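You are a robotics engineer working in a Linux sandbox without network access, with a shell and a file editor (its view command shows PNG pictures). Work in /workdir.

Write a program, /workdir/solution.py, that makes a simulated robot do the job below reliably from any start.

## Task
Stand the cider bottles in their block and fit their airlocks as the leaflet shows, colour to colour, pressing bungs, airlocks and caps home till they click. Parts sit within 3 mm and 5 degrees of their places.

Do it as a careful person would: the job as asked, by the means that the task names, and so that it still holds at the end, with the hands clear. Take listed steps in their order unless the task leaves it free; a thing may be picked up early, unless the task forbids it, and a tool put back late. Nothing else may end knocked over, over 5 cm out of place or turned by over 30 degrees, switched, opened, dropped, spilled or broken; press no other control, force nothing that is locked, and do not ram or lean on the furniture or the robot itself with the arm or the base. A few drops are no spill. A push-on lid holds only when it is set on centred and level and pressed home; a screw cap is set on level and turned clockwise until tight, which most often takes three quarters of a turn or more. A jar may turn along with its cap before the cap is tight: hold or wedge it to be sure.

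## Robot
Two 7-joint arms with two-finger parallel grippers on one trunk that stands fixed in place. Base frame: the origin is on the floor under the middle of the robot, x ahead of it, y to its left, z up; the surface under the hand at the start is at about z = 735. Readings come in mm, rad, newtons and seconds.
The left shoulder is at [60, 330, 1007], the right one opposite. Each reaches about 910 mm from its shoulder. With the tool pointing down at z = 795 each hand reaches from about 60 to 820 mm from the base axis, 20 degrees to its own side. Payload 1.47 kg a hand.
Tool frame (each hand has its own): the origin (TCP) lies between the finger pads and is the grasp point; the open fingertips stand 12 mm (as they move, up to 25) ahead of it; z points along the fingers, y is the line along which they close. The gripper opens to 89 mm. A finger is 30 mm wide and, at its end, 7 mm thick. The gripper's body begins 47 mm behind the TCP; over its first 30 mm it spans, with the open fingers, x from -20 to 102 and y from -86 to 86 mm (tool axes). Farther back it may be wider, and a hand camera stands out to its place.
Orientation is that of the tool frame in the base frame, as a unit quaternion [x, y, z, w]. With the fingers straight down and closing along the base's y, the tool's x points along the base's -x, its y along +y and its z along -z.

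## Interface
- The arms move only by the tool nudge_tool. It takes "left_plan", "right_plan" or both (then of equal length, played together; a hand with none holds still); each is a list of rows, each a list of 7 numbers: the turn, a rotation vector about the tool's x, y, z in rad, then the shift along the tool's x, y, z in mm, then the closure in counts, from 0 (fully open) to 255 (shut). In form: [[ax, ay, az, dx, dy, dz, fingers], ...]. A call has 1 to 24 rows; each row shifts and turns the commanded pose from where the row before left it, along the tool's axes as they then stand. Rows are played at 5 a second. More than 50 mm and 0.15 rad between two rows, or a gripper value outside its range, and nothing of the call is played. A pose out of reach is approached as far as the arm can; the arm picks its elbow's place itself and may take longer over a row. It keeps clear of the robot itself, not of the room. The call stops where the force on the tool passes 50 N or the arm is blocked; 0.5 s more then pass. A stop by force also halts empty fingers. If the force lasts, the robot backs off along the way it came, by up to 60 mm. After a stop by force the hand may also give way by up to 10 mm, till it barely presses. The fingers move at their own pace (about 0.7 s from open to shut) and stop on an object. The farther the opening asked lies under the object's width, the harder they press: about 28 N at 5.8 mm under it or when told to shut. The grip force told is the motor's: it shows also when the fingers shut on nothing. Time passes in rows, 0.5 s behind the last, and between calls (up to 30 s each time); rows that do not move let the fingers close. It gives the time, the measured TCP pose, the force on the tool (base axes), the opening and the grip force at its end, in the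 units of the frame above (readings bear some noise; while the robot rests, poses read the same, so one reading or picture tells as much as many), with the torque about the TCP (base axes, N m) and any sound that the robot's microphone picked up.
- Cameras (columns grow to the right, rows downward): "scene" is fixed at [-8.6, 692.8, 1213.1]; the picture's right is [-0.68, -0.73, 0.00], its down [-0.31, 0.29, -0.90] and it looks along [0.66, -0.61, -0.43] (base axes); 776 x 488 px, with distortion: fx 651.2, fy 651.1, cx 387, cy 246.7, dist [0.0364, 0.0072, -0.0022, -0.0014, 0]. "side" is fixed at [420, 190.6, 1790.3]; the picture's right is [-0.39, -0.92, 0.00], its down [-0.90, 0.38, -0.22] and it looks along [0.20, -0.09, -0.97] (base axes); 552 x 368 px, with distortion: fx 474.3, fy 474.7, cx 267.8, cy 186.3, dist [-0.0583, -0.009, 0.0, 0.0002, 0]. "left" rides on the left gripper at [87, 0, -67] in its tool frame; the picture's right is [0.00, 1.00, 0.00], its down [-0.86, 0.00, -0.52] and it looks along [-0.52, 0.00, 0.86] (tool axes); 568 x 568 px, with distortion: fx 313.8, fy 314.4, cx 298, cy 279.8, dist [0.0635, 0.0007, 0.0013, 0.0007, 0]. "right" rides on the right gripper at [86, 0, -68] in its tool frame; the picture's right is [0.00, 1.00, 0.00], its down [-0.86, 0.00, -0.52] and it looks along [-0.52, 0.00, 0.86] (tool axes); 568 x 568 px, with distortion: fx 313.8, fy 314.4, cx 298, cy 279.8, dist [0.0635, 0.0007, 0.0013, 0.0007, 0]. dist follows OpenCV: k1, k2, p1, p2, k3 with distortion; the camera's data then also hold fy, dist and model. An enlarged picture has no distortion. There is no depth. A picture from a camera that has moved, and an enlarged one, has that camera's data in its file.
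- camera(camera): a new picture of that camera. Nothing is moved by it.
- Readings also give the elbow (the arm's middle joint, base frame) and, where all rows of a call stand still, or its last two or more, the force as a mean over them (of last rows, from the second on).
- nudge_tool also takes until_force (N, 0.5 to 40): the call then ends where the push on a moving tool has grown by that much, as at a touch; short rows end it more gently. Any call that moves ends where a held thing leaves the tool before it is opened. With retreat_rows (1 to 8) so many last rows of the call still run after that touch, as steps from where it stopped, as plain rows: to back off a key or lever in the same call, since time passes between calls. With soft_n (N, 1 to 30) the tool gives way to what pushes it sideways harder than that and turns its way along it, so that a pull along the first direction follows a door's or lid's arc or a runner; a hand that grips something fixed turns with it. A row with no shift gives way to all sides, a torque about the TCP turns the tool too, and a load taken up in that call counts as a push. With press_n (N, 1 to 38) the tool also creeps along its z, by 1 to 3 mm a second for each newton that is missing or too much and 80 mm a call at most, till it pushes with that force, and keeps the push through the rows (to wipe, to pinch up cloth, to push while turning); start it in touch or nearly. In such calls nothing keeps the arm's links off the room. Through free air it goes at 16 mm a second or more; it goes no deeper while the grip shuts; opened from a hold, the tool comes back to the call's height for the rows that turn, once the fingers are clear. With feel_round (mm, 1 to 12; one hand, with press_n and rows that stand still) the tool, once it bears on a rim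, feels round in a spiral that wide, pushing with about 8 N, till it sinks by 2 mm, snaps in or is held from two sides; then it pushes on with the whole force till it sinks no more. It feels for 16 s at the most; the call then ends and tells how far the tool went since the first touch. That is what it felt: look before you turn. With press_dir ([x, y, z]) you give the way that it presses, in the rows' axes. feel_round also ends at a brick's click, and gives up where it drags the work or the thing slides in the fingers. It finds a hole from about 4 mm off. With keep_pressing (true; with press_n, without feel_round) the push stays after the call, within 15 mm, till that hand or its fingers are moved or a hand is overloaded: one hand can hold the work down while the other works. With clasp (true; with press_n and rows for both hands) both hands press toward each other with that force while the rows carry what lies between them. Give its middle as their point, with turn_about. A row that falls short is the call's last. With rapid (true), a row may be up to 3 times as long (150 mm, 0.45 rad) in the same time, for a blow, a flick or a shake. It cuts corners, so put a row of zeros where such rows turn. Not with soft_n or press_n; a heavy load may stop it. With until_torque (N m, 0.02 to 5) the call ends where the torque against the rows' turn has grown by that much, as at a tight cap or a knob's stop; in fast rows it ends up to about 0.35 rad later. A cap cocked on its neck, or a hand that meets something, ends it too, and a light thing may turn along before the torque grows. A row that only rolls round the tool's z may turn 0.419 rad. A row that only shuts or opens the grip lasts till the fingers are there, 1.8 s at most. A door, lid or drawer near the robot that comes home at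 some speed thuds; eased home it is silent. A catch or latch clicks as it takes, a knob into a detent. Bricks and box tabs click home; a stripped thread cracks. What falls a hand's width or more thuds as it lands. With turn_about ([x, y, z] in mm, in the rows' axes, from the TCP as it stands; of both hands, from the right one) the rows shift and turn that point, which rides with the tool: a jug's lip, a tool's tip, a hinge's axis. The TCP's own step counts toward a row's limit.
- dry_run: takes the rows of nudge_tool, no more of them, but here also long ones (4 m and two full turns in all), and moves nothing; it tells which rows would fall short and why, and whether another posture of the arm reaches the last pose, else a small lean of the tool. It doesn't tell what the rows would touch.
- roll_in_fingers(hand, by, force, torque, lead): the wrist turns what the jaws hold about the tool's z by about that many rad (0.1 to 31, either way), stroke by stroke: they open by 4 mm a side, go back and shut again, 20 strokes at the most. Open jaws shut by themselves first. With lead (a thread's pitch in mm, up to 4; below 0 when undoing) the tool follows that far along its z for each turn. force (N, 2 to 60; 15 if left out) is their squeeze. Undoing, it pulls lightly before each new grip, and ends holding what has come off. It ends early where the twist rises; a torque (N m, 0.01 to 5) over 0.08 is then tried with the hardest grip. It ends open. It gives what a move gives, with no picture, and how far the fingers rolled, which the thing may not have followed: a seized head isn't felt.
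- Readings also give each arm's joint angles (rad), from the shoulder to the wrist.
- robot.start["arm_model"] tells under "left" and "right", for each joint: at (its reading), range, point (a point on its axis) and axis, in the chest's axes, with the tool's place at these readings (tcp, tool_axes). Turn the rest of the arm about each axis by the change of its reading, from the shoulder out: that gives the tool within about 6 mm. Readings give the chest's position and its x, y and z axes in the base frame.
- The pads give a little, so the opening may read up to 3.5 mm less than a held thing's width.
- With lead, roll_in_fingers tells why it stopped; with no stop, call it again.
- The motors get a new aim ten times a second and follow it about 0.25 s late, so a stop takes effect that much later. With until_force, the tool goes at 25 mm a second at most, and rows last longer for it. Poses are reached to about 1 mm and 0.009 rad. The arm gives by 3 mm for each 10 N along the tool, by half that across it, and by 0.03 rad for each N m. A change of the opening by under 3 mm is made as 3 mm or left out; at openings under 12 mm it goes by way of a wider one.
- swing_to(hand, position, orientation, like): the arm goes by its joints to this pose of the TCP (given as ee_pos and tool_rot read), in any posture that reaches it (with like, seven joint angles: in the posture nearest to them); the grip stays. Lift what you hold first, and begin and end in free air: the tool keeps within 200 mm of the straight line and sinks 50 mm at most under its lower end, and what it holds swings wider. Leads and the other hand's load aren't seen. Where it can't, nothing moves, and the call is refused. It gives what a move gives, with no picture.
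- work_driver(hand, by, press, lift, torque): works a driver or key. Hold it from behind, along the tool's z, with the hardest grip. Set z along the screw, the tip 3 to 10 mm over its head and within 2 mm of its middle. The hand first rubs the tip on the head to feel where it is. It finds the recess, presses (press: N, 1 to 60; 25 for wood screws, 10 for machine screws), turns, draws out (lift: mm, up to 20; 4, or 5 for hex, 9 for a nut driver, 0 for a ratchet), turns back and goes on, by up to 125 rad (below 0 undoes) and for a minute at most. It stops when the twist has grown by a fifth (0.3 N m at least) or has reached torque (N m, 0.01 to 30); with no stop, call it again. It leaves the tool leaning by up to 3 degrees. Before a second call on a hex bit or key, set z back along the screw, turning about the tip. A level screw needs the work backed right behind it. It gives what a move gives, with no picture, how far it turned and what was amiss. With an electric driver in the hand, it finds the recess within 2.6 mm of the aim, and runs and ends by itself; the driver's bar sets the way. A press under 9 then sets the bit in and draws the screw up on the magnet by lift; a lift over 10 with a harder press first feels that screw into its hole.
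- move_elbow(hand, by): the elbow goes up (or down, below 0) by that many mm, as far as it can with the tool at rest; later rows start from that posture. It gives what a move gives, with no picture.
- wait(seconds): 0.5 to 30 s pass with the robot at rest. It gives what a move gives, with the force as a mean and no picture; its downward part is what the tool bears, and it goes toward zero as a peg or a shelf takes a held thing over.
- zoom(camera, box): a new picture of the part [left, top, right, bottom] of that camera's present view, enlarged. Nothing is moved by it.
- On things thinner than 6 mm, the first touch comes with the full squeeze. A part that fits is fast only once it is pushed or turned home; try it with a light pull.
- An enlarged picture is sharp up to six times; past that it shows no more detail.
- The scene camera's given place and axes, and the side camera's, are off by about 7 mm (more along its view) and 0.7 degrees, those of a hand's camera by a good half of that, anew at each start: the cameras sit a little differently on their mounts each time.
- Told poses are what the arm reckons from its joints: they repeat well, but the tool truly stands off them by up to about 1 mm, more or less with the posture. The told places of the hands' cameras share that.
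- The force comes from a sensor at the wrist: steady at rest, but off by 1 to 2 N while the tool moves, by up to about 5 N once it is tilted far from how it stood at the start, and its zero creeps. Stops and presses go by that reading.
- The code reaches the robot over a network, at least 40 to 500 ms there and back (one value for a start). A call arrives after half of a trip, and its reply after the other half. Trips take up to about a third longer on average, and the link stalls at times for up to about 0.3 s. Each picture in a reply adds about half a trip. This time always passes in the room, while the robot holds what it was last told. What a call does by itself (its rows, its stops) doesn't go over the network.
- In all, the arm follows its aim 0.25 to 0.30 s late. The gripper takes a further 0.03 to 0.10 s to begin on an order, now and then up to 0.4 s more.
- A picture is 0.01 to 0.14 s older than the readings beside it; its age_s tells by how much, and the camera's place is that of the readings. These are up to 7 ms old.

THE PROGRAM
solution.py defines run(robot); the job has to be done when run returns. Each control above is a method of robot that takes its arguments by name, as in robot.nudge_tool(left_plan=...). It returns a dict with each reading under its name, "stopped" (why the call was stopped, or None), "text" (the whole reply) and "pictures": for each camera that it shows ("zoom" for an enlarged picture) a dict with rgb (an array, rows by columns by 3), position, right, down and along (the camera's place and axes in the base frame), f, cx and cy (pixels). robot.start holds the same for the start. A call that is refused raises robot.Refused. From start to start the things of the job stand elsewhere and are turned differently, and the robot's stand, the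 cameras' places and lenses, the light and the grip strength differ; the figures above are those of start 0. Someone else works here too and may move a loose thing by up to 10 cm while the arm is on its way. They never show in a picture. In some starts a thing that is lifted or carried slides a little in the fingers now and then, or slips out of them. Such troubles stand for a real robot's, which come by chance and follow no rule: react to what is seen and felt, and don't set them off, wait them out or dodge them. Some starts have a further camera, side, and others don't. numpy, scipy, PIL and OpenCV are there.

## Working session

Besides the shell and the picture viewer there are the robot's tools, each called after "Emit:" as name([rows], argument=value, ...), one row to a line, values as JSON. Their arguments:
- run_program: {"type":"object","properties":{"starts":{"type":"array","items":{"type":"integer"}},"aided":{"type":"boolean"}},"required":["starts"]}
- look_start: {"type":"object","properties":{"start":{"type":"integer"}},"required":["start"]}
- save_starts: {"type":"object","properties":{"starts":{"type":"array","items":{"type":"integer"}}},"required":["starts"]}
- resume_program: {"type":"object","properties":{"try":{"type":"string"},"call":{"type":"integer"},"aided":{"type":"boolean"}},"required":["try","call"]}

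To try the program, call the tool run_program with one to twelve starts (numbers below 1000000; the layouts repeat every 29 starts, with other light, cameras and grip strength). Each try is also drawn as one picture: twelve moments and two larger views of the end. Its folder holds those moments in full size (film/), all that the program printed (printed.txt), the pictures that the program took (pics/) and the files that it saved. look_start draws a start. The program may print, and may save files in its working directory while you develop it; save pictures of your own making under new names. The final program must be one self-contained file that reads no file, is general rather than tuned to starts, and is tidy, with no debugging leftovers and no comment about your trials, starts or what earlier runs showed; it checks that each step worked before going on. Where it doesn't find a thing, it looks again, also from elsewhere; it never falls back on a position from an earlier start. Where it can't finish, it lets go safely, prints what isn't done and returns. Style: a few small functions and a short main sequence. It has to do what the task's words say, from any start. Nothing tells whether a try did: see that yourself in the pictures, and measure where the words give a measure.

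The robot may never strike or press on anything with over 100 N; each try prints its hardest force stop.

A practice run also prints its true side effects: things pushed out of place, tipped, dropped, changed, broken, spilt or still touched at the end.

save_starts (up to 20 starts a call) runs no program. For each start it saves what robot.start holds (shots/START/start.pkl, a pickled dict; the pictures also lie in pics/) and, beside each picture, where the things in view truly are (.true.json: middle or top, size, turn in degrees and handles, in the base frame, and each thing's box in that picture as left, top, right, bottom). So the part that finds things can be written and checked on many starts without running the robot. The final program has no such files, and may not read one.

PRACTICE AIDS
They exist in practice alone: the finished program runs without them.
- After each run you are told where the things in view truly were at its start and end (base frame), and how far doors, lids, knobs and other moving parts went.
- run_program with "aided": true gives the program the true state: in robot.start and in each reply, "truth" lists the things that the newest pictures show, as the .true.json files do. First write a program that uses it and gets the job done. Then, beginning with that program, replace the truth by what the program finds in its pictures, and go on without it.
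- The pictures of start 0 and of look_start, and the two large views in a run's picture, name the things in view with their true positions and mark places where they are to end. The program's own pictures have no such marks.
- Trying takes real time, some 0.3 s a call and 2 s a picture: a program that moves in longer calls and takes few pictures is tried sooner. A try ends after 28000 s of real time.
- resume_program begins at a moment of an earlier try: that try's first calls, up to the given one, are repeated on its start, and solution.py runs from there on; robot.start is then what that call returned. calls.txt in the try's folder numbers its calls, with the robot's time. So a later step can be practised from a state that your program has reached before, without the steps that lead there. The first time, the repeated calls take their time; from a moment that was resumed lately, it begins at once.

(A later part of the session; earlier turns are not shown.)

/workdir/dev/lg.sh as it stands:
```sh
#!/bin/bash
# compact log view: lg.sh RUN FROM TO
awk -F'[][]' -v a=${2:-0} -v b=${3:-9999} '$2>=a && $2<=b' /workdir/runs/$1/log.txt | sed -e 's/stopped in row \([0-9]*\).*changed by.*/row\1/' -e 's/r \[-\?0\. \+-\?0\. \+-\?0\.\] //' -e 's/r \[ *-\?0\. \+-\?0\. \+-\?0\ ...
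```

```bash
cd /workdir; cat src/f_look.py src/g_bench.py
```

```text
# ---------------------------------------------------------------- the hands' cameras

class Camera:
    """A hand's camera: its place on the tool, its colours and how it sits askew on its mount."""

    def __init__(self, arm):
        self.arm, self.tint, self.correction, self.fingers = arm, None, np.eye(4), []
        self.lens = View(arm.readings['pictures'][arm.name], (0, 0), np.eye(4))
        self.mount = inv(arm.pose) @ self.lens.told

    def shoot(self, point=None, radius=0):
        """A whole view, or an enlarged one of this much round the point."""
        robot, name = self.arm.robot, self.arm.name
        if point is None:
            picture = self.arm.call(robot.camera, camera=name)['pictures'][name]
        else:
            self.lens.pose = self.arm.pose @ self.mount @ self.correction
            half = np.clip(radius / self.lens.scale(point), 48, self.lens.size.min() / 2 - 2)
            middle = np.clip(self.lens.project(point), half, self.lens.size - 1 - half)
            window = [int(edge) for edge in (*(middle - half), *(middle + half))]
            picture = self.arm.call(robot.zoom, camera=name, box=window)['pictures']['zoom']
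        self.tint = self.tint or table_tint(picture['rgb'])
        return View(picture, self.tint, self.correction)

    def look(self, point=None, radius=0):
        """Such a view with the hand's own pixels hidden."""
        view = self.shoot(point, radius)
        view.hide(hand_shape(self.arm.width), self.arm.pose, 3)
        return view

    def see_fingers(self):
        """Finds the camera's true place on the tool from the open and the shut fingers."""
        for width, radius in ((89, 62), (0, 30)):
            self.arm.open_to(width)
            view = self.shoot(apply(self.arm.pose, (0, 0, 12)), radius)
            self.mount = inv(self.arm.pose) @ view.told
            self.fingers.append((view, finger_shape(self.arm.width), self.arm.pose))
        self.calibrate([], np.eye(4), (12, 5, 2, 1))

    def calibrate(self, sights, pose, reaches=(6, 3, 1.5, 1)):
        """Fits the correction to the fingers and to these sights of one thing that rests at about this pose."""
        everything = [(view, shape) for view, shape, _ in self.fingers] + sights

        def place(offsets):
            poses = [tool for _, _, tool in self.fingers] + [pose @ frame(offsets[6:9], (0, 0, offsets[9]))] * len(sights)
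            change = inv(frame(offsets[:3], offsets[3:6]))
            return [view.pose @ change @ inv(view.pose) @ seen for (view, _), seen in zip(everything, poses)]

        offsets, _ = align(everything, place, (4, 4, 4, 0.007, 0.007, 0.007, 3, 3, 0.7, 0.02), reaches)
        self.correction = self.correction @ frame(offsets[:3], offsets[3:6])
        for view, _ in everything:
            view.pose = view.told @ self.correction


# Places of the left tool, with azimuth and tilt in degrees; the right one's are mirrored.
LOOKOUTS = ((480, 360, 1110, 0, 31), (600, 330, 1080, -50, 10), (620, 100, 1080, 0, 10), (420, 60, 1110, 0, 38))
MORE_LOOKOUTS = ((380, 200, 1060, 0, 15), (600, 420, 1060, 40, 30), (700, 240, 1090, -20, 30), (660, 0, 1080, -60, 25))


def tour(arm, lookouts, things):
    """The arm's views from the lookouts that it can reach; the first tour also calibrates its camera."""
    camera, views = arm.camera, []
    fresh = not camera.fingers
    park(arm.other, things)
    for x, y, z, azimuth, tilt in lookouts:
        try:
            travel(arm, tool_pose((x, y * arm.side, z), *np.radians([azimuth * arm.side, tilt])), things)
        except Trouble:
            continue
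        if not camera.fingers:
            camera.see_fingers()
        if arm.width > 2:
            arm.open_to(0)
        views.append(camera.look())
    block = fresh and find('block', '', views, [])
    if block:
        camera.calibrate([(view, block.shape) for view in views], block.pose)
    return views


# The share of its outline that a close look has to show of a thing.
LEAST_SHARE = {'block': 0.3, 'bottle': 0.27, 'bung': 0.38, 'airlock': 0.33, 'float': 0.4, 'cap': 0.35}


def sight_lines(eye, points):
    """Points along the lines from the eye to just short of these points."""
    return (eye + np.linspace(0.15, 0.9, 30)[:, None, None] * (points - eye)).swapaxes(0, 1)


def locate(arm, thing, things, spread, point=None, radius=None):
    """Corrects the thing's pose by a close look at it, or at this point of it; returns the view."""
    point = thing.middle if point is None else point
    view = arm.camera.look(point, radius or norm(np.ptp(thing.points, axis=0)) / 2 + 15)
    if arm.load:
        arm.load.pose = arm.load_pose
    points = apply(thing.pose, thing.points[::7])
    for other in things:
        lines = sight_lines(view.eye, points[other.distance(points) > 2])
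        if other is not thing and np.any(other.distance(lines) < 0):
            view.hide(other.shape, other.pose, 8)
    pose, share = refine(thing, [view], spread)
    if share < 1.5 * LEAST_SHARE[thing.kind]:
        starts = [thing.at(shifted(thing.pose, offset)) for offset in lathe((0, 2.2 * spread[0]))[::5]]
        pose, share = max([(pose, share)] + [refine(start, [view], spread) for start in starts], key=lambda fit: fit[1])
    if share < LEAST_SHARE[thing.kind]:
        raise Trouble(f'the {thing} is not where it was expected')
    thing.pose = pose
    return view


def is_turned_over(part, view):
    """Whether the end of the part that faces the camera is open where it should be closed, or the reverse."""
    lower_end = (view.eye - part.middle) @ part.pose[:3, 2] < 0
    opened = part.at(part.pose) if lower_end else part.turned_over()
    opened.pose, _ = refine(opened, [view], (1, 1, 1, 0, 0, 0), (2, 1), shape=part.shape[-2:-1])
    _, share = refine(opened, [view], (0.1, 0.1, 0.1, 0, 0, 0), (1,), shape=part.shape[-1:])
    return (share > 0.33) != lower_end


def inspect(arm, part, things):
    """Corrects a loose part's pose by a close look; tells whether it is the way round that it was thought."""
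    axis = part.pose[:3, 2].copy()
    try:
        view = locate(arm, part, things, table_play(part, 1))
    except Trouble:
        if part.kind not in CUPS:
            raise
        part.pose = part.turned_over().pose
        view = locate(arm, part, things, table_play(part, 1))
    if part.kind in CUPS and is_turned_over(part, view):
        part.pose = part.turned_over().pose
    return axis @ part.pose[:3, 2] > 0


def check_grip(arm):
    """Checks that the hand holds its load, and sees how the load sits between the fingers."""
    part, width = arm.load, PINCH[arm.load.kind].width
    if not (0.6 if part.kind == 'bung' else 0.8) * width < arm.width < width + 4:
        raise Trouble(f'the {part} is not properly in the hand')
    part.pose = arm.load_pose
    take = arm.camera.look if part.kind == 'bottle' else arm.camera.shoot
    view = take(part.middle, norm(np.ptp(part.points, axis=0)) / 2 + 8)
    shape = part.shape
    if part.kind == 'bung':
        across = unit(arm.grasp[:3, 1] * [1, 1, 0])
        squash = min(arm.width / width, 1) - 1
        shape = [(material, points + squash * np.outer(points @ across, across)) for material, points in shape]
    pinch = arm.pose @ frame((0, 0, fingertip(arm.width) - 8))
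    play, share = np.array([3, 0.6, 3, 0.015, 0.09, 0.015]), -1
    for shift, scale, reach in ((0, 1, 10), (0, 1, 3), (-3, 1, 3), (3, 1, 3), (0, 2.5, 24)):
        fit = refine(part.at(part.pose @ frame(shift * UP)), [view], scale * play, (reach, reach / 2.5 + 1, 2, 1),
                     pinch, shape)
        if fit[1] > share + 0.03 * scale:
            pose, share = fit
    if share < LEAST_SHARE[part.kind]:
        raise Trouble(f'the {part} cannot be made out in the hand')
    arm.grasp = inv(pose) @ arm.pose
# ---------------------------------------------------------------- the bench

COLOURS = ('red', 'green')
# The leaflet's steps: each part, what takes it, that thing's height and the depth to which the part goes in.
STEPS = {'bottle': ('block', 46, 34), 'bung': ('bottle', 150, 16), 'airlock': ('bung', 30, 20),
         'float': ('airlock', 75, 41), 'cap': ('airlock', 75, 9)}
FLOAT_FALL = 15
SOUGHT = [('bottle', 'red'), ('bottle', 'green'), ('holder', ''), ('holder', ''),
          *itertools.product(('airlock', 'cap', 'bung'), COLOURS), ('float', ''), ('float', '')]


class Bench:
    """What is known of the table: the block, the parts fitted on it, the loose things and the leaflet."""

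    def __init__(self, arms):
        self.arms, self.block, self.doubted = arms, None, None
        self.fitted, self.unclicked = {}, []
        self.others = [Thing('clutter', '', frame((300, 0, TABLE)))]

    @property
    def things(self):
        return [thing for thing in (self.block, *self.fitted.values(), *self.others) if thing]

    def stack(self, colour):
        return [part for (_, side), part in self.fitted.items() if side == colour]

    def socket(self, kind, colour):
        return self.fitted.get((STEPS[kind][0], colour), self.block)

    def mouth(self, kind, colour):
        """The middle of the opening that takes this part."""
        hole = HOLES[colour] if kind == 'bottle' else 0
        return apply(self.socket(kind, colour).pose, hole + STEPS[kind][1] * UP)

    def seat(self, kind, colour):
        return frame(self.mouth(kind, colour) - STEPS[kind][2] * UP)

    def release(self, kind, colour):
        """Where the hand lets go of the part: a float falls the last of the way."""
        return shifted(self.seat(kind, colour), FLOAT_FALL * (kind == 'float') * UP)

    def loose(self, kind, colour):
        """The part for this side; of the floats, the nearer one."""
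        parts = [part for part in self.others if part.kind == kind and part.colour in (colour, '')]
        if not parts:
            raise Trouble(f'no {colour} {kind} is to be seen')
        return min(parts, key=lambda part: norm(part.middle - self.mouth(kind, colour)))

    def enter(self, part, colour):
        part.pose = self.seat(part.kind, colour)
        self.others.remove(part)
        self.fitted[part.kind, colour] = part

    def confirm(self, arm, thing, *how):
        """Locates a thing of the assembly; if it is not in its place, the next survey seeks it on the table."""
        self.doubted = thing
        locate(arm, thing, *how)
        self.doubted = None

    def survey(self):
        """Finds everything anew, with a second round of views if something is missing."""
        views = []
        for lookouts in (LOOKOUTS, MORE_LOOKOUTS):
            views += [view for arm in self.arms for view in tour(arm, lookouts, self.things)]
            if self.read([view.copy() for view in views]):
                break
        self.doubted = None
        if not self.block:
            raise Trouble('the block is not to be seen')

    def read(self, views):
        """Takes the things' poses from the views; tells whether all were found."""
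        block, leaflet = find('block', '', views, []), find_leaflet(views)
        if not block:
            return False
        for part in self.fitted.values():
            part.pose = block.pose @ inv(self.block.pose) @ part.pose
        self.block, self.others = block, [leaflet] if leaflet else []
        for thing in self.things:
            explain(thing, views)
        missing = list(SOUGHT)
        for part in self.fitted.values():
            missing.remove((part.kind, part.colour))
        for kind, colour in list(missing):
            thing = find(kind, colour, views, self.things)
            if thing:
                missing.remove((kind, colour))
                self.others.append(thing)
                explain(thing, views)
        for place, part in list(self.fitted.items()):
            fallen = part is self.doubted and find(part.kind, part.colour, views, self.things)
            if fallen:
                del self.fitted[place]
                self.others.append(fallen)
        return leaflet and not missing
```

```bash
cd /workdir; cat src/c_vision.py src/c_world.py
```

```text
# ---------------------------------------------------------------- pictures

TABLE_TOP, WOOD, AMBER, PALE, GREEN, RED, DARK, ANY, HIDDEN = range(9)
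LABELS = {'wood': WOOD, 'amber': AMBER, 'pale': PALE, 'green': GREEN, 'red': RED, 'dark': DARK, 'any': ANY,
          'glass': PALE, 'rim': ANY}
SEE_THROUGH = ('glass', 'rim')


def chroma(rgb):
    """Log ratios of red and of blue to green, and the brightness."""
    smooth = cv2.GaussianBlur(rgb.astype(np.float32), (0, 0), 0.8) + 8
    red, green, blue = cv2.split(smooth)
    return np.log(red / green), np.log(blue / green), smooth.max(2)


def table_tint(rgb):
    red, blue, _ = chroma(rgb)
    yellow = (np.abs(red - 0.09) < 0.12) & (np.abs(blue + 0.45) < 0.17)
    return np.median(red[yellow]), np.median(blue[yellow])


def classify(rgb, tint):
    """The material of each pixel, judged against the table's colour; between table and pale it is left open."""
    red, blue, light = chroma(rgb)
    blue -= tint[1]
    warm = red - tint[0] + 0.3 * blue
    tests = (warm > 0.06, blue < -0.22, (blue > 0.14) & (warm < 0.07), warm < -0.17, warm > 0.4,
             (light < np.where(blue > 0.17, 70, 48)) & (np.abs(warm) < 0.2))
    labels = np.where(blue > 0.07, np.uint8(ANY), np.uint8(TABLE_TOP))
    for label, test in enumerate(tests, WOOD):
        labels[test] = label
    return labels


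def sample(image, pixels, blend=cv2.INTER_LINEAR):
    x, y = np.moveaxis(pixels.astype(np.float32), -1, 0)
    return cv2.remap(image, x, y, blend, borderMode=cv2.BORDER_REPLICATE)


class View:
    """A picture without distortion, with its camera's pose and its pixels' materials."""

    def __init__(self, picture, tint, correction):
        self.focal = np.array([picture['f'], picture.get('fy', picture['f'])])
        self.centre = np.array([picture['cx'], picture['cy']])
        self.told = framed(picture['position'], [picture[axis] for axis in ('right', 'down', 'along')])
        self.pose = self.told @ correction
        rgb = picture['rgb']
        shown = np.ones(rgb.shape[:2], np.uint8)
        if 'dist' in picture:
            lens = np.diag([*self.focal, 1.0])
            lens[:2, 2] = self.centre
            grid = cv2.initUndistortRectifyMap(lens, np.array(picture['dist']), None, lens, rgb.shape[1::-1],
                                               cv2.CV_32FC1)
            rgb = cv2.remap(rgb, *grid, cv2.INTER_LINEAR, borderMode=cv2.BORDER_REPLICATE)
            shown = cv2.remap(shown, *grid, cv2.INTER_NEAREST)
        self.labels = np.where(shown, classify(rgb, tint), np.uint8(HIDDEN))
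        self.rgb = cv2.GaussianBlur(rgb.astype(np.float32), (0, 0), 0.7 if 'dist' in picture else 1.1)
        self.size = np.array(self.labels.shape[::-1])

    def copy(self):
        twin = copy.copy(self)
        twin.labels = self.labels.copy()
        return twin

    @property
    def eye(self):
        return self.pose[:3, 3]

    def project(self, points):
        local = (np.asarray(points) - self.eye) @ self.pose[:3, :3]
        return self.centre + self.focal * local[..., :2] / np.maximum(local[..., 2:], 10)

    def ray(self, pixels):
        flat = (pixels - self.centre) / self.focal
        return unit(np.append(flat, np.ones_like(flat[..., :1]), -1) @ self.pose[:3, :3].T)

    def scale(self, point):
        """Millimetres a pixel at this point."""
        return max((point - self.eye) @ self.pose[:3, 2], 10) / self.focal[0]

    def holds(self, pixels, border=0):
        return np.all((pixels >= border) & (pixels <= self.size - 1 - border), -1)

    def labels_at(self, pixels):
        return np.where(self.holds(pixels), sample(self.labels, pixels, cv2.INTER_NEAREST), HIDDEN)

    def silhouettes(self, shape, pose):
        """Each piece's material, the pixels round it and their points, the nearest piece first."""
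        height = (self.eye - pose[:3, 3]) @ pose[:3, 2]
        for material, points in sorted(shape, key=lambda piece: abs(piece[1][:, 2].mean() - height)):
            pixels = self.project(apply(pose, points))
            hull = cv2.convexHull(pixels.astype(np.float32), returnPoints=False)[:, 0]
            yield material, pixels[hull], points[hull]

    def hide(self, shape, pose, margin):
        for _, pixels, _ in self.silhouettes(shape, pose):
            fill(self.labels, pixels, HIDDEN, margin)


def fill(image, pixels, value, margin=0):
    corners = np.round(np.clip(pixels, -2000, 2000) * 16).astype(np.int32)
    cv2.fillConvexPoly(image, corners, value, shift=4)
    if margin:
        cv2.polylines(image, [corners], True, value, 2 * margin + 1, shift=4)


# ---------------------------------------------------------------- laying shapes on edges

class Outline:
    """Points on a shape's visible outlines in a view, and the edges that the picture shows near each."""

    def __init__(self, view, shape, pose, reach):
        self.view = view
        self.grain = view.scale(apply(pose, shape[0][1].mean(0)))
        covered = (view.labels == HIDDEN).astype(np.uint8)
        found = []
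        for material, pixels, points in view.silhouettes(shape, pose):
            sides = np.roll(pixels, -1, 0) - pixels
            lengths = np.append(0, np.cumsum(norm(sides, axis=1)))
            at = np.interp(np.linspace(0, lengths[-1], 90, endpoint=False), lengths, np.arange(len(lengths)))
            index = np.minimum(at.astype(int), len(sides) - 1)
            spots = points[index] + (at - index)[:, None] * (np.roll(points, -1, 0) - points)[index]
            seen = view.project(apply(pose, spots))
            shown = view.holds(seen, 3) & (sample(covered, seen[None], cv2.INTER_NEAREST)[0] == 0)
            label = ANY if LABELS[material] == PALE else LABELS[material]
            weight = np.sqrt(lengths[-1] * self.grain / 90)
            found.append(np.column_stack([spots, unit(sides[index, ::-1] * [1, -1] + 1e-9),
                                          np.full((90, 2), (label, weight))])[shown])
            if material not in SEE_THROUGH:
                fill(covered, pixels, 1, 2)
        found = np.vstack(found)
        self.points, self.normals, self.weights = found[:, :3], found[:, 3:5], found[:, 6]
        self.pixels = view.project(apply(pose, self.points))
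        self.offsets, self.strengths = np.zeros((2, len(found), 4))
        if len(found):
            self.search(found[:, 5:6], int(reach / self.grain) + 4)

    def search(self, materials, span):
        """The four strongest edges along each normal that have the right material inside."""
        rays = self.pixels[:, None] + self.normals[:, None] * np.arange(-span - 2, span + 3)[:, None]
        colours = sample(self.view.rgb, rays)
        steps = norm(colours[:, 2:] - colours[:, :-2], axis=2) / (colours[:, 1:-1].max(2) + 50)
        before, step, after = steps[:, :-2], steps[:, 1:-1], steps[:, 2:]
        labels = self.view.labels_at(rays)
        inside = labels[:, :-4]
        fitting = np.select([(inside == materials) | (materials == ANY), inside == ANY], [1, 0.5], 0.15)
        fitting *= (labels[:, 2:-2] != HIDDEN) & ((materials != DARK) | (labels[:, 4:] != DARK))
        strengths = ((step >= before) & (step > after)) * fitting * step ** 2 / (step ** 2 + 0.07 ** 2)
        offsets = np.arange(-span, span + 1) + (after - before) / np.maximum(4 * step - 2 * before - 2 * after, 1e-6)
        best = np.argsort(-strengths, 1)[:, :4]
        self.strengths = np.take_along_axis(strengths, best, 1)
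        self.offsets = np.clip(np.take_along_axis(offsets, best, 1), -span - 1, span + 1) * self.grain

    def shifts(self, pose):
        """How far each point moves along its normal, in mm, when the shape takes this pose."""
        return np.sum((self.view.project(apply(pose, self.points)) - self.pixels) * self.normals, 1) * self.grain


def align(sights, place, spread, reaches):
    """The offsets that best lay shapes on the pictures' edges, and the share of outline then matched.

    sights lists a view and a shape for each pose that place(offsets) gives; spread tells how
    large each offset is likely to be.
    """
    spread = np.array(spread, float)
    offsets, share = np.zeros(len(spread)), 0.0
    guesses = np.random.default_rng(0).normal(size=(1200, len(spread))) * np.linspace(0, 1.6, 1200)[:, None]
    for reach in reaches:
        outlines = [Outline(*sight, pose, reach) for sight, pose in zip(sights, place(offsets * spread))]
        edges, strengths, weights = (np.concatenate([getattr(outline, name) for outline in outlines])
                                     for name in ('offsets', 'strengths', 'weights'))
        if len(edges) < 12:
            return offsets * spread, 0.0
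        grains = np.concatenate([np.full((len(outline.points), 1), outline.grain) for outline in outlines])
        slopes = 100 * np.column_stack([
            np.concatenate([outline.shifts(pose) for outline, pose in zip(outlines, place((offsets + probe) * spread))])
            for probe in 0.01 * np.eye(len(spread))])

        def support(step, width):
            errors = edges - (step @ slopes.T)[..., None]
            return strengths / (1 + (errors / np.hypot(width, 0.6 * grains)) ** 2) ** 2

        step = np.zeros(len(spread))
        if reach == reaches[0]:
            merits = support(guesses, reach / 6).max(2) @ weights / weights.sum()
            step = guesses[np.argmax(merits - 0.004 * np.sum(guesses ** 2, 1))]
        for width in reach * np.array([0.3, 0.3, 0.25, 0.2, 0.15, 0.15]) + 0.15:
            votes = support(step, width)
            nearest = edges[np.arange(len(edges)), votes.argmax(1)]
            trust = 0.06 * weights * votes.max(1) / (0.12 + 0.3 * grains[:, 0]) ** 2
            step = np.linalg.solve(slopes.T @ (trust[:, None] * slopes) + np.eye(len(spread)),
                                   slopes.T @ (trust * nearest) - offsets)
        offsets = offsets + step
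        share = support(step, 0.7).max(1) @ weights / weights.sum()
    return offsets * spread, share


def refine(thing, views, spread, reaches=(8, 3, 1.5), pivot=None, shape=None):
    """The thing's pose as the views show it, shifted and turned about a pivot, and the share matched."""
    pivot = frame(thing.middle) if pivot is None else pivot
    free = np.flatnonzero(spread)

    def place(offsets):
        change = np.zeros(6)
        change[free] = offsets
        return [pivot @ frame(change[:3], change[3:]) @ inv(pivot) @ thing.pose] * len(views)

    offsets, share = align([(view, shape or thing.shape) for view in views], place, np.array(spread)[free], reaches)
    return place(offsets)[0], share
# ---------------------------------------------------------------- finding things

# The tilts at which a thing can rest, and the material by whose patches it is sought.
RESTS = {'holder': (0,), 'bottle': (0, 90), 'airlock': (90, 0, 180), 'cap': (0, 90), 'bung': (0, 68, 90, 180),
         'float': (0, 90)}


def painted(view, thing):
    """The materials that the thing would show in a window of the view, and that window."""
    pieces = list(view.silhouettes(thing.shape, thing.pose))
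    pixels = np.vstack([outline for _, outline, _ in pieces])
    low, high = np.clip([pixels.min(0) - 6, pixels.max(0) + 7], 0, view.size).astype(int)
    canvas = np.zeros((high - low)[::-1], np.uint8)
    if canvas.size:
        for material, outline, _ in reversed(pieces):
            fill(canvas, outline - low, LABELS[material])
    return canvas, (slice(low[1], high[1]), slice(low[0], high[0]))


def agreement(thing, views):
    """From -1 to 1: how well the views' materials fill the thing's picture and end at its border."""
    gains, areas = 0.0, 1e-6
    for view in views:
        if (thing.middle - view.eye) @ view.pose[:3, 2] < 60:
            continue
        canvas, window = painted(view, thing)
        if canvas.any():
            labels = view.labels[window]
            telling = (canvas > 0) & (canvas != ANY) & (labels < DARK)
            grown = cv2.dilate(np.where(canvas == ANY, 0, canvas), np.ones((9, 9), np.uint8))
            spill = (cv2.dilate(canvas, np.ones((3, 3), np.uint8)) == 0) & (grown > 0) & (labels == grown)
            miss = np.where(labels == TABLE_TOP, 1, 0.5)[telling & (labels != canvas)].sum()
            weight = view.scale(thing.middle) ** 2
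            gains += weight * (np.sum(telling & (labels == canvas)) - miss - np.sum(spill))
            areas += weight * (0.7 * np.sum(telling) + 0.3 * np.sum((canvas > 0) & (canvas != ANY)))
    return gains / areas * min(areas / 250, 1)


def explain(thing, views):
    """Marks the thing's pixels as accounted for."""
    for view in views:
        if thing.kind == 'leaflet':
            view.hide(thing.shape, thing.pose, 2)
            continue
        canvas, window = painted(view, thing)
        if canvas.any() and (thing.middle - view.eye) @ view.pose[:3, 2] > 60:
            labels = view.labels[window]
            for material, _ in thing.shape:
                index = LABELS[material]
                near = cv2.dilate((canvas == index).astype(np.uint8), np.ones((5, 5), np.uint8)) > 0
                labels[near & ((labels == index) | (thing.kind not in BOXES) & (labels != TABLE_TOP))
                       & (labels != HIDDEN)] = ANY


def patches(view, material):
    """Rays to the middles of a material's patches."""
    mask = cv2.morphologyEx((view.labels == LABELS[material]).astype(np.uint8), cv2.MORPH_OPEN,
                            np.ones((3, 3), np.uint8))
    _, _, stats, middles = cv2.connectedComponentsWithStats(mask)
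    areas = stats[1:, cv2.CC_STAT_AREA]
    return view.ray(middles[1:][(areas > 24) & (areas < 20000)])


def clues(views, material):
    """Points over the table where a material's patches meet, the best attested first."""
    rays = [(view.eye, ray) for view in views for ray in patches(view, material) if ray[2] < -0.2]
    points = [eye + ray * (TABLE + 16 - eye[2]) / ray[2] for eye, ray in rays]
    for (eye, ray), (other_eye, other_ray) in itertools.combinations(rays, 2):
        if ray @ other_ray < 0.985 and eye is not other_eye:
            lengths = np.linalg.lstsq(np.column_stack([ray, -other_ray]), other_eye - eye, rcond=None)[0]
            ends = np.array([eye + lengths[0] * ray, other_eye + lengths[1] * other_ray])
            if norm(ends[0] - ends[1]) < 8:
                points.append(ends.mean(0))
    points = np.array([point for point in points if np.all((point > (260, -560, TABLE)) & (point < (1000, 760, 830)))])
    found = []
    while len(points) and len(found) < 24:
        close = norm(points[:, None] - points, axis=2) < 9
        group = close[np.argmax(close.sum(1))]
        found.append(points[group].mean(0))
        points = points[~group]
    return found


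def support_height(point, things):
    """The top of whatever lies under the point."""
    boxes = [thing for thing in things if thing.kind in ('block', 'holder')]
    return max([TABLE] + [TABLE + thing.height for thing in boxes
                          if thing.distance(np.append(point[:2], TABLE + 10)) < 0])


def lowered(thing, pose, height):
    return shifted(pose, (height - apply(pose, thing.points)[:, 2].min()) * UP)


def guesses(thing, views, known):
    """Poses in which the thing would rest at a patch of its material."""
    material = thing.colour or thing.shape[0][0]
    mark = np.vstack([points for made_of, points in thing.shape if made_of == material])
    mark = np.array([0, 0, 26 if thing.kind == 'airlock' else mark[:, 2].mean()])
    for clue in clues(views, material):
        for tilt in RESTS[thing.kind]:
            turns = circle(24)[:12] if thing.kind == 'holder' else circle(12 if tilt % 180 else 1)
            for turn in turns:
                pose = frame(clue, (0, 0, turn)) @ frame(turn=(0, np.radians(tilt), 0)) @ frame(-mark)
                rested = lowered(thing, pose, TABLE)
                yield rested if pose[2, 3] < rested[2, 3] + 12 else lowered(thing, pose, support_height(clue, known))


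def block_guesses(views):
    for red, green in itertools.product(clues(views, 'red'), clues(views, 'green')):
        if abs(norm(green - red) - 112) < 12 and abs(red[2] + green[2] - 2 * TABLE - 92) < 24:
            yield frame((*(red + green)[:2] / 2, TABLE), (0, 0, heading(green - red))) @ frame((0, 40.5, 0))


def table_play(thing, rise=0):
    """How far a resting thing may be shifted and turned from where it is thought to be."""
    turn = 0.06 if thing.kind in BOXES else 0 if abs(thing.pose[2, 2]) > 0.99 else 0.2
    tilt = turn if thing.kind == 'bung' else 0
    return 5, 5, rise + 10 * tilt, tilt, tilt, turn


def settled(thing, views):
    """The thing's pose fitted to the views: as it rests, or freely where that matches clearly better."""
    views = [view for view in views if view.holds(view.project(thing.middle))]
    if not views:
        return thing.pose
    pose, share = refine(thing, views, table_play(thing))
    if thing.kind not in BOXES + CUPS:
        loose, loose_share = refine(thing.at(pose), views, (3, 3, 4, 0.1, 0.1, 0.1), (6, 3, 1.5))
        heights, rest_heights = apply(loose, thing.points)[:, 2], apply(pose, thing.points)[:, 2]
        if np.abs(heights - rest_heights).max() > 3.5 and heights.min() > TABLE - 2 and loose_share > share + 0.06:
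            return loose
    return pose


def find(kind, colour, views, known):
    """The thing of this kind that the views show best, apart from the known ones, or None."""
    wanted = Thing(kind, colour)
    poses = block_guesses(views) if kind == 'block' else guesses(wanted, views, known)
    rated = [(agreement(thing, views), thing) for thing in map(wanted.at, poses)
             if all(other.distance(thing.middle) > 0 for other in known)]
    fitted = [thing.at(settled(thing, views))
              for merit, thing in sorted(rated, key=first, reverse=True)[:4] if merit > 0]
    merit, best = max(((agreement(thing, views), thing) for thing in fitted), key=first, default=(0, None))
    return best if merit > 0.3 else None


def find_leaflet(views):
    """The leaflet, by the front edge of the large patch of table that it hides in every view."""
    grid = np.dstack([*np.meshgrid(np.arange(680, 1080, 4.0), np.arange(-520, 760, 4.0)), np.full((320, 100), TABLE)])
    labels = np.array([view.labels_at(view.project(grid)) for view in views])
    hidden = (labels != TABLE_TOP).all(0) & (labels == PALE).any(0)
    hidden = cv2.morphologyEx(hidden.astype(np.uint8), cv2.MORPH_CLOSE, np.ones((3, 3), np.uint8))
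    hidden = cv2.morphologyEx(hidden, cv2.MORPH_OPEN, np.ones((3, 3), np.uint8))
    outlines = cv2.findContours(hidden, cv2.RETR_EXTERNAL, cv2.CHAIN_APPROX_SIMPLE)[0]
    if not outlines:
        return None
    hull = cv2.approxPolyDP(cv2.convexHull(max(outlines, key=cv2.contourArea)), 2.5, True)[:, 0]
    corners = grid[hull[:, 1], hull[:, 0]]
    sides = np.roll(corners, -1, 0) - corners
    front = np.argmin(sides[:, 1])
    if sides[front, 1] > -200:
        return None
    return Thing('leaflet', '', frame(corners[front] + sides[front] / 2, (0, 0, heading(sides[front]))))
```

```bash
cd /workdir; cat dev/hook.py; dev/lg.sh 021_start15 | head -80; ls runs/021_start15 runs/021_start15/* | head -60
```

```text
import time,pickle,traceback,builtins
np.set_printoptions(precision=1,suppress=True,linewidth=220)
LOG=open('log.txt','w'); ST={'n':0,'calls':0,'truth':[],'tr':[]}
def log(*a): LOG.write(f"[{ST['calls']}] "+' '.join(map(str,a))+'\n'); LOG.flush()
def print(*a): log('PRINT',*a); ST['tr'].append(' '.join(map(str,a)))
def overlay(v,items):
    im=np.clip(v.rgb,0,255).astype(np.uint8); im[v.labels==HIDDEN,2]//=2
    for shape,pose in items:
        o=Outline(v,shape,pose,1.0)
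        good=(o.strengths*(np.abs(o.offsets)<.4+.6*o.grain)).max(1) if len(o.points) else []
        for p,g in zip(o.pixels,good): cv2.circle(im,tuple(np.round(p*16).astype(int)),18,(0,255,255) if g>.4 else (255,0,255),-1,cv2.LINE_AA,4)
    return im
def tname(t): return {'bottle block':'block','airlock cap':'cap','airlock holder':'holder'}.get(t['name'],'bottle' if 'cider' in t['name'] else t['name'])
def vs_truth(th):
    c=[t for t in ST['truth'] if tname(t)==th.kind]
    if not c: return ''
    t=min(c,key=lambda t:norm(th.middle-t['centre']))
    return f"err{th.middle-t['centre']} tilt{np.degrees(np.arccos(np.clip(th.pose[2,2],-1,1))):.0f}/{t['tilt']:.0f}"
_call=Arm.call
def call(self,control,**k):
    ST['calls']+=1
    r=_call(self,control,**k)
    if r.get('truth'): ST['truth']=r['truth']
    if r.get('pictures'): ST['pic']=list(r['pictures'].values())[0]
    if r.get('heard') or r.get('stopped') or 'press_n' in k: log('   ',self.name[0],{a:b for a,b in k.items() if a in('press_n','until_force','feel_round')},'F',self.read('force'),'w',self.width,'z',self.pose[2,3],r.get('heard') or '',(r.get('stopped') or '')[:90])
    return r
Arm.call=call
_slide=Arm.slide
def slide(self,target,*a,**k):
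    ok=_slide(self,target,*a,**k)
    if not ok and not self.readings['stopped']: log('   SHORT',(self.pose-target)[:3,3],self.joints,self.readings['text'][-260:].replace('\n',' '))
    return ok
Arm.slide=slide
_refine=refine
def refine(thing,views,spread,reaches=(8,3,1.5),pivot=None,shape=None,**k):
    pose,share=_refine(thing,views,spread,reaches,pivot,shape,**k)
    if ST.get('tag'): ST['fits'].append((share,pose,thing.at(thing.pose),views[0],spread,reaches,pivot,shape))
    return pose,share
def note(tag,arm):
    if not ST['fits']: return
    _,_,thing,v,spread,reaches,pivot,shape=ST['fits'][0]
    share,pose=(max(ST['fits'],key=first) if tag=='loc' else min(ST['fits'],key=lambda f:norm(f[1]-arm.load_pose)) if tag=='grip' else ST['fits'][-1])[:2]
    new=thing.at(pose); d=new.middle-thing.middle; r=np.degrees(turn_of(pose@inv(thing.pose)))
    if pivot is not None: d,r=d@pivot[:3,:3],r@pivot[:3,:3]
    n=f"{ST['calls']:03d}_{tag}_{thing.kind}"
    if tag=='bore': log('   bore',thing,f'sh{share:.2f}'); return
    log('  ',tag,thing,'d',d,'r',r,f"sh{share:.2f} n{len(ST['fits'])} w{arm.width}",vs_truth(new))
    cv2.imwrite(n+'.jpg',overlay(v,[(shape or thing.shape,pose)])[...,::-1])
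    pickle.dump(dict(png=cv2.imencode('.png',ST['pic']['rgb'])[1],pic={a:b for a,b in ST['pic'].items() if a!='rgb'},pose=v.pose,hidden=np.packbits(v.labels==HIDDEN),thing=(thing.kind,thing.colour,thing.pose),spread=spread,reaches=reaches,pivot=pivot,shape=shape,result=pose,truth=ST['truth'],tint=arm.camera.tint,width=arm.width,tool=arm.pose),open(n+'.pkl','wb'))
def tagged(f,tag):
    def g(arm,*a,**k):
        ST['tag'],ST['fits']=tag,[]
        try: return f(arm,*a,**k)
        finally: ST['tag']=None; note(tag,arm)
    return g
_locate=locate; locate=tagged(locate,'loc'); check_grip=tagged(check_grip,'grip'); is_turned_over=tagged(is_turned_over,'bore')
_pick=pick
def pick(move,part,things):
    G=move.grasp
    log('== pick',part,part.middle,move.arm.name,f'cost {move.cost:.1f} phi {np.degrees(np.arctan2(-G[2,0],-G[2,2])):.0f}','relay' if move.spot is not None else '')
    return _pick(move,part,things)
_insert=insert
def insert(arm,colour,bench):
    ok=_insert(arm,colour,bench); log('   inserted',ok,arm.load,'rel seat',(arm.load_pose-bench.seat(arm.load.kind,colour))[:3,3],'w',arm.width,f"t {time.time()-ST['w0']:.0f}"); return ok
_let_go=let_go
def let_go(arm,*a):
    log('   let_go',arm.load,'at',arm.load_pose[:3,3],f'tilt {np.degrees(np.arccos(np.clip(arm.load_pose[2,2],-1,1))):.1f}'); _let_go(arm,*a)
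_tamp=tamp
def tamp(arms,part,things): log('== tamp',part); return _tamp(arms,part,things)
_read=Bench.read
def read(self,views):
    ST['n']+=1; raw=[v.copy() for v in views]; ok=_read(self,views)
    log('survey',len(views),bool(ok),'; '.join(f'{t} {t.middle.round()}' for t in self.things if t.kind!='clutter'))
    for a in self.arms: log('   cal',a.camera.correction[:3,3],np.degrees(turn_of(a.camera.correction))*10,'mount',a.camera.mount[:3,3])
    ims=[overlay(v,[(t.shape,t.pose) for t in self.things if t.kind not in('leaflet','clutter')]) for v in raw[-8:]]; ims+=[ims[0]*0]*(8-len(ims))
    cv2.imwrite(f"{ST['calls']:03d}_survey.jpg",np.vstack([np.hstack(ims[:4]),np.hstack(ims[4:])])[...,::-1])
    pickle.dump([dict(v.__dict__,rgb=cv2.imencode('.png',v.rgb.round().astype(np.uint8))[1],labels=cv2.imencode('.png',v.labels)[1]) for v in raw],open(f"{ST['calls']:03d}_survey.pkl",'wb'))
    return ok
Bench.read=read
MODEL={'left': {'at': [1.44531, -0.72396, -0.81524, 2.13209, -0.50213, 1.55718, -2.35969], 'range': [[-3.05433, 3.05433], [-2.02458, 2.05949], [-3.05433, 3.05433], [-0.05236, 3.15905], [-3.05433, 3.05433], [-1.65806, 3.10669], [-3.05433, 3.05433]], 'point': [[60.0, 330.0, 0.0], [60.0, 330.0, 0.0], [35.7, 522.6, 219.5], [77.0, 500.6, 243.3], [347.2, 285.3, 306.4], [347.2, 285.3, 306.4], [401.0, 231.7, 209.3]], 'axis': [[0.0, 0.0, -1.0], [0.9921, 0.1252, 0.0], [0.0829, -0.6572, -0.7492], [0.612, 0.6268, -0.4822], [-0.71, 0.7041, 0.0142], [0.7042, 0.71, -0.001], [0.0011, 0.0003, 1.0]], 'slides': [False, False, False, False, False, False, False], 'tcp': [400.8, 231.7, 59.5], 'tool_axes': [[-1.0, -0.0006, 0.0011], [-0.0006, 1.0, -0.0003], [-0.0011, -0.0003, -1.0]]}, 'right': {'at': [0.79447, -0.24435, -0.12147, 2.03296, -0.03037, 1.35036, -2.45882], 'range': [[-3.05433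, 3.05433], [-2.02458, 2.05949], [-3.05433, 3.05433], [-0.05236, 3.15905], [-3.05433, 3.05433], [-1.65806, 3.10669], [-3.05433, 3.05433]], 'point': [[60.0, -330.0, 0.0], [60.0, -330.0, 0.0], [10.3, -380.6, 284.3], [50.3, -349.0, 296.9], [324.1, -129.1, 298.0], [324.1, -129.1, 298.0], [383.2, -81.1, 201.0]], 'axis': [[0.0, 0.0, 1.0], [-0.7135, 0.7007, 0.0], [-0.1695, -0.1726, 0.9703], [-0.6259, 0.7794, 0.0293], [0.757, 0.6161, -0.2177], [-0.6313, 0.7756, -0.0003], [0.001, 0.0004, -1.0]], 'slides': [False, False, False, False, False, False, False], 'tcp': [383.3, -81.0, 51.2], 'tool_axes': [[-1.0, -0.0004, -0.001], [-0.0004, 1.0, 0.0004], [0.001, 0.0004, -1.0]]}}
_run=run
def run(robot):
    if 'left' not in robot.start.get('pictures',{}):
        robot.start.setdefault('arm_model',MODEL); robot.start['pictures']={h:robot.camera(camera=h)['pictures'][h] for h in('left','right')}
    t0=time.process_time(); w0=ST['w0']=time.time()
    try: _run(robot)
    except Exception: log(traceback.format_exc()); builtins.print('CRASH',traceback.format_exc()[-300:])
    log('cpu',round(time.process_time()-t0),'wall',round(time.time()-w0))
    builtins.print('calls',ST['calls'],'|'.join(ST['tr'])[:400])
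_is_stuck=is_stuck
def is_stuck(arm,f):
    r=_is_stuck(arm,f); log('   stuck?',r,f,arm.read('force')); return r
_line_up=line_up
def line_up(arm,*a):
    _line_up(arm,*a); log('   lined',arm.load,'F',arm.read('force'))
[32] survey 8 True block [704. 92. 758.]; leaflet [958. 28. 868.]; red bottle [828. 310. 810.]; green bottle [ 884. -209. 764.]; holder [ 745. -207. 748.]; holder [261. 3
[32] cal [-3.4 -1. -5.6] [1.8 1.1 1.8] mount [ 87.2 -0.2 -67.3]
[32] cal [ 3.6 1.6 -1. ] [ 4.1 -5.1 -0.1] mount [ 86.1 -0. -67.5]
[32] == pick red bottle [828.2 309.9 810.1] left cost 1.0 phi 30 
[39] loc red bottle d [ 0.9 -0. -0.8] sh0.53 n1 w36.7 err[ 1.1 0.9 -0.7] tilt0/0
[42] loc red bottle d [ 0.3 -0.5 0.2] sh0.53 n1 w36.7 err[ 1.4 0.4 -0.5] tilt0/0
[45] grip red bottle d [-0. 0.5 0.1] r [0.1 1.1 0. ] sh0.50 n5 w27.3 err[ 1.6 -0.2 -0. ] tilt1/0
[54] loc block d [-0.4 1.5 -1. ] sh0.57 n1 w27.3 err[-0.2 2. -0.9] tilt0/0
[57] grip red bottle d [ 0.8 -1. -0.2] r [ 0.1 -1. 0. ] sh0.53 n5 w27.3 err[ 1. 1.5 -0.5] tilt1/1
[58] lined red bottle F [ 0.6 -0.4 -5.3]
[59] l uf4 F [ 0.5 0. -3.1] w 27.3 z 899.7 row17
[59] inserted False red bottle rel seat [-0.5 -0.5 0.7] w 27.3 t 302
[59] let_go red bottle at [647.1 98.5 746.7] tilt 0.1
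[62] loc red bottle d [ 0.5 0.4 -0.5] sh0.41 n1 w37.3 err[ 1.2 2.5 -1.5] tilt0/0
[62] PRINT Trouble: no hand can get at the green bottle.
[83] survey 8 True block [704. 93. 758.]; red bottle [648. 98. 822.]; leaflet [956. 36. 868.]; green bottle [ 882. -214. 764.]; holder [ 745. -208. 748.]; holder [743. 39
[83] cal [-3.4 -1. -5.6] [1.8 1.1 1.8] mount [ 87.2 -0.2 -67.3]
[83] cal [ 3.6 1.6 -1. ] [ 4.1 -5.1 -0.1] mount [ 86.1 -0. -67.5]
[83] PRINT Trouble: no hand can get at the green bottle.
[105] survey 8 False block [704. 93. 758.]; red bottle [649. 98. 822.]; leaflet [956. 38. 868.]; holder [ 745. -207. 748.]; holder [261. 370. 748.]; red airlock [615. 348
[105] cal [-3.4 -1. -5.6] [1.8 1.1 1.8] mount [ 87.2 -0.2 -67.3]
[105] cal [ 3.6 1.6 -1. ] [ 4.1 -5.1 -0.1] mount [ 86.1 -0. -67.5]
[124] survey 16 True block [704. 93. 758.]; red bottle [649. 98. 822.]; leaflet [956. 36. 868.]; green bottle [ 880. -209. 810.]; holder [ 745. -207. 748.]; holder [743. 
[124] cal [-3.4 -1. -5.6] [1.8 1.1 1.8] mount [ 87.2 -0.2 -67.3]
[124] cal [ 3.6 1.6 -1. ] [ 4.1 -5.1 -0.1] mount [ 86.1 -0. -67.5]
[124] == pick green bottle [ 880. -209.4 810.1] right cost 2.1 phi 45 
[129] loc green bottle d [-0.7 -4. -1.7] sh0.49 n1 w36.7 err[ 0.2 -3.4 -1.6] tilt0/0
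[132] loc green bottle d [-0.4 1.5 0.4] sh0.50 n1 w36.7 err[-0.1 -1.9 -1.2] tilt0/0
[135] grip green bottle d [-0.9 -0.4 0.8] r [-0.1 0.9 0.1] sh0.47 n5 w27.3 err[ 0.9 -1. -1.3] tilt1/1
[137] loc block d [-0.8 -2.3 -0.3] r [ 0. 0. -0.3] sh0.76 n1 w27.3 err[-0.7 -1.7 -0.2] tilt0/0
[140] grip green bottle d [0.2 0.5 0.8] r [-0.3 -1. 0.1] sh0.51 n5 w27.3 err[ 0.9 -1.2 -1.3] tilt1/2
[141] lined green bottle F [ 1.4 -0.4 -4.5]
[142] r uf4 F [ 2. 0.1 -1.4] w 27.3 z 896.7 row17
[142] inserted False green bottle rel seat [ 0.4 0.1 -0.5] w 27.3 t 654
[142] let_go green bottle at [759.6 96.6 746.2] tilt 0.1
[145] loc green bottle d [ 1.4 0.5 -1.4] sh0.40 n9 w36.7 err[ 0.7 -1.9 -1.6] tilt0/0
[145] == pick red bung [517.4 237.4 750.1] left cost 0.4 phi -0 
[153] loc red bung d [ 0.1 0.6 -0.3] sh0.80 n1 w38.1 err[ 0.5 -0. -0.2] tilt0/0
[156] loc red bung d [-0. 0.2 -0.6] sh0.76 n1 w38.1 err[ 0.5 0.2 -0.9] tilt0/0
[159] grip red bung d [ 0.7 0.9 -0.4] r [-0. 0. -0.1] sh0.73 n5 w20.8 err[ 0.8 0.7 -0.6] tilt0/0
[162] loc red bottle d [-1.8 -0.9 0.6] r [-0.1 0.2 0. ] sh0.62 n1 w20.8 err[-0.3 0.1 0.2] tilt0/0
[165] grip red bung d [ 1.1 -1.2 -0.7] r [ 0.2 0.1 -0. ] sh0.65 n5 w24.8 err[ 1.3 0.5 -0.1] tilt0/0
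[166] lined red bung F [ 0. 0. -0.2]
[167] l uf4 F [0.2 0.1 0.7] w 27.3 z 924.1 row11
[168] l P8 F [-1.5 1.2 7.4] w 27.3 z 924.0 
[169] l P11 F [-0.6 0.3 10.5] w 27.3 z 924.0 
[170] l P14 F [-2. 1. 14.3] w 27.3 z 923.9 
[171] l P17 F [-1.4 0.7 16.7] w 27.3 z 923.8 
[172] l P20 F [-1.1 1.1 18.9] w 27.3 z 923.0 snap 
[172] inserted True red bung rel seat [1.2 0. 0. ] w 27.3 t 753
[172] let_go red bung at [648.2 97.2 881.1] tilt 0.9
[174] SHORT [ -2.3 1.2 -17.1] [0.4 0.6 0. 1.3 0. 1.3 0.4] les: [-0.382, -0.653, -0.009, 2.021, -0.003, 1.772, -0.391] right_elbow: [-67.1, -280.2, 1271.8] left joints all
[175] loc red bung d [ 0.2 0.1 -0.6] sh0.78 n1 w38.3 err[ 0.2 1.3 -0.4] tilt0/0
[175] == pick green bung [ 702. -112.1 750.1] left cost 1.1 phi -15 
[180] loc green bung d [-0.3 0.2 -1.6] sh0.82 n1 w38.3 err[-0.3 1.1 -1.5] tilt0/0
[183] loc green bung d [-0. -0.3 0.3] sh0.78 n1 w38.3 err[-0.3 0.9 -1.2] tilt0/0
[186] grip green bung d [ 0.2 -0.4 -0.4] r [ 0.3 -0.4 0.1] sh0.80 n5 w21.3 err[-0.1 0.9 -1.2] tilt1/1
[190] loc green bottle d [-1.5 2.4 -0.1] r [0. 0.4 0. ] sh0.61 n1 w20.8 err[-0.8 0.5 -1.7] tilt0/0
[193] grip green bung d [ 1.2 -0.2 -0.9] r [ 0.1 0.4 -0. ] sh0.65 n5 w25.1 err[0.7 0.5 0.2] tilt1/1
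[194] lined green bung F [-0.1 0. 0.2]
[195] l uf4 F [0.6 0.2 0.6] w 27.5 z 922.5 row11
[196] l P8 F [-1. 1.8 8.4] w 27.5 z 922.3 
[197] l P11 F [-1.1 1.2 10.7] w 27.5 z 922.2 
[198] l P14 F [-1.6 1.3 14.4] w 27.5 z 922.1 
[199] l P17 F [-0.4 1.1 17.2] w 27.5 z 921.9 
[200] l P20 F [-0.6 0.8 19.1] w 27.5 z 921.1 snap 
[200] inserted True green bung rel seat [ 1.7 -0.2 1.7] w 27.5 t 831
[200] let_go green bung at [761.4 99.3 880.9] tilt 1.4
[202] SHORT [ -2.2 0.8 -20.7] [ 0.3 0.7 0. 1.2 -0. 1. 0.1] 0.382, -0.653, -0.009, 2.023, -0.003, 1.772, -0.391] right_elbow: [-66.9, -280.1, 1272.1] left joints allow a t
[203] loc green bung d [0.2 0.8 0.4] sh0.76 n1 w38.9 err[-0.1 1.3 -1.4] tilt0/0
[203] == pick red airlock [615.2 347.7 752.5] left cost 2.2 phi 45 
[209] loc red airlock d [ 0.3 1.3 -0.3] r [ 0. 0. -0.1] sh0.61 n1 w45.6 err[ 0.4 1. -0.8] tilt90/90
[212] loc red airlock d [-0.1 0.1 -0.1] sh0.59 n1 w45.6 err[ 0.3 1.1 -0.9] tilt90/90
[215] grip red airlock d [ 0.8 -0.8 0.7] r [-0. 0.1 0.1] sh0.54 n5 w35.1 err[ 0.1 0.6 -1. ] tilt90/90
[217] loc red bung d [0.5 0.3 0. ] r [ 0.1 -0. 0. ] sh0.81 n1 w35.1 err[ 0.7 1.6 -0.3] tilt0/0
[220] grip red airlock d [0.2 0.2 1. ] r [-0. 0.2 0. ] sh0.57 n5 w35.1 err[ 1.4 1.2 -0.1] tilt0/0
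[221] lined red airlock F [ 0.6 0.5 -0.2]
[222] l uf4 F [0.9 0.5 0.6] w 35.1 z 960.9 row13
[223] l P8 F [0. 0.3 8.6] w 35.1 z 960.7 
[224] l P11 F [-0.3 0.9 11.3] w 35.1 z 960.6 
runs/021_start15/032_survey.jpg
runs/021_start15/032_survey.pkl
runs/021_start15/039_loc_bottle.jpg
runs/021_start15/039_loc_bottle.pkl
runs/021_start15/042_loc_bottle.jpg
runs/021_start15/042_loc_bottle.pkl
runs/021_start15/045_grip_bottle.jpg
runs/021_start15/045_grip_bottle.pkl
runs/021_start15/054_loc_block.jpg
runs/021_start15/054_loc_block.pkl
runs/021_start15/057_grip_bottle.jpg
runs/021_start15/057_grip_bottle.pkl
runs/021_start15/062_loc_bottle.jpg
runs/021_start15/062_loc_bottle.pkl
runs/021_start15/083_survey.jpg
runs/021_start15/083_survey.pkl
runs/021_start15/105_survey.jpg
runs/021_start15/105_survey.pkl
runs/021_start15/124_survey.jpg
runs/021_start15/124_survey.pkl
runs/021_start15/129_loc_bottle.jpg
runs/021_start15/129_loc_bottle.pkl
runs/021_start15/132_loc_bottle.jpg
runs/021_start15/132_loc_bottle.pkl
runs/021_start15/135_grip_bottle.jpg
runs/021_start15/135_grip_bottle.pkl
runs/021_start15/137_loc_block.jpg
runs/021_start15/137_loc_block.pkl
runs/021_start15/140_grip_bottle.jpg
runs/021_start15/140_grip_bottle.pkl
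runs/021_start15/145_loc_bottle.jpg
runs/021_start15/145_loc_bottle.pkl
runs/021_start15/153_loc_bung.jpg
runs/021_start15/153_loc_bung.pkl
runs/021_start15/156_loc_bung.jpg
runs/021_start15/156_loc_bung.pkl
runs/021_start15/159_grip_bung.jpg
runs/021_start15/159_grip_bung.pkl
runs/021_start15/162_loc_bottle.jpg
runs/021_start15/162_loc_bottle.pkl
runs/021_start15/165_grip_bung.jpg
runs/021_start15/165_grip_bung.pkl
runs/021_start15/175_loc_bung.jpg
runs/021_start15/175_loc_bung.pkl
runs/021_start15/180_loc_bung.jpg
runs/021_start15/180_loc_bung.pkl
runs/021_start15/183_loc_bung.jpg
runs/021_start15/183_loc_bung.pkl
runs/021_start15/186_grip_bung.jpg
runs/021_start15/186_grip_bung.pkl
runs/021_start15/190_loc_bottle.jpg
runs/021_start15/190_loc_bottle.pkl
runs/021_start15/193_grip_bung.jpg
runs/021_start15/193_grip_bung.pkl
runs/021_start15/203_loc_bung.jpg
runs/021_start15/203_loc_bung.pkl
runs/021_start15/209_loc_airlock.jpg
runs/021_start15/209_loc_airlock.pkl
runs/021_start15/212_loc_airlock.jpg
runs/021_start15/212_loc_airlock.pkl
```

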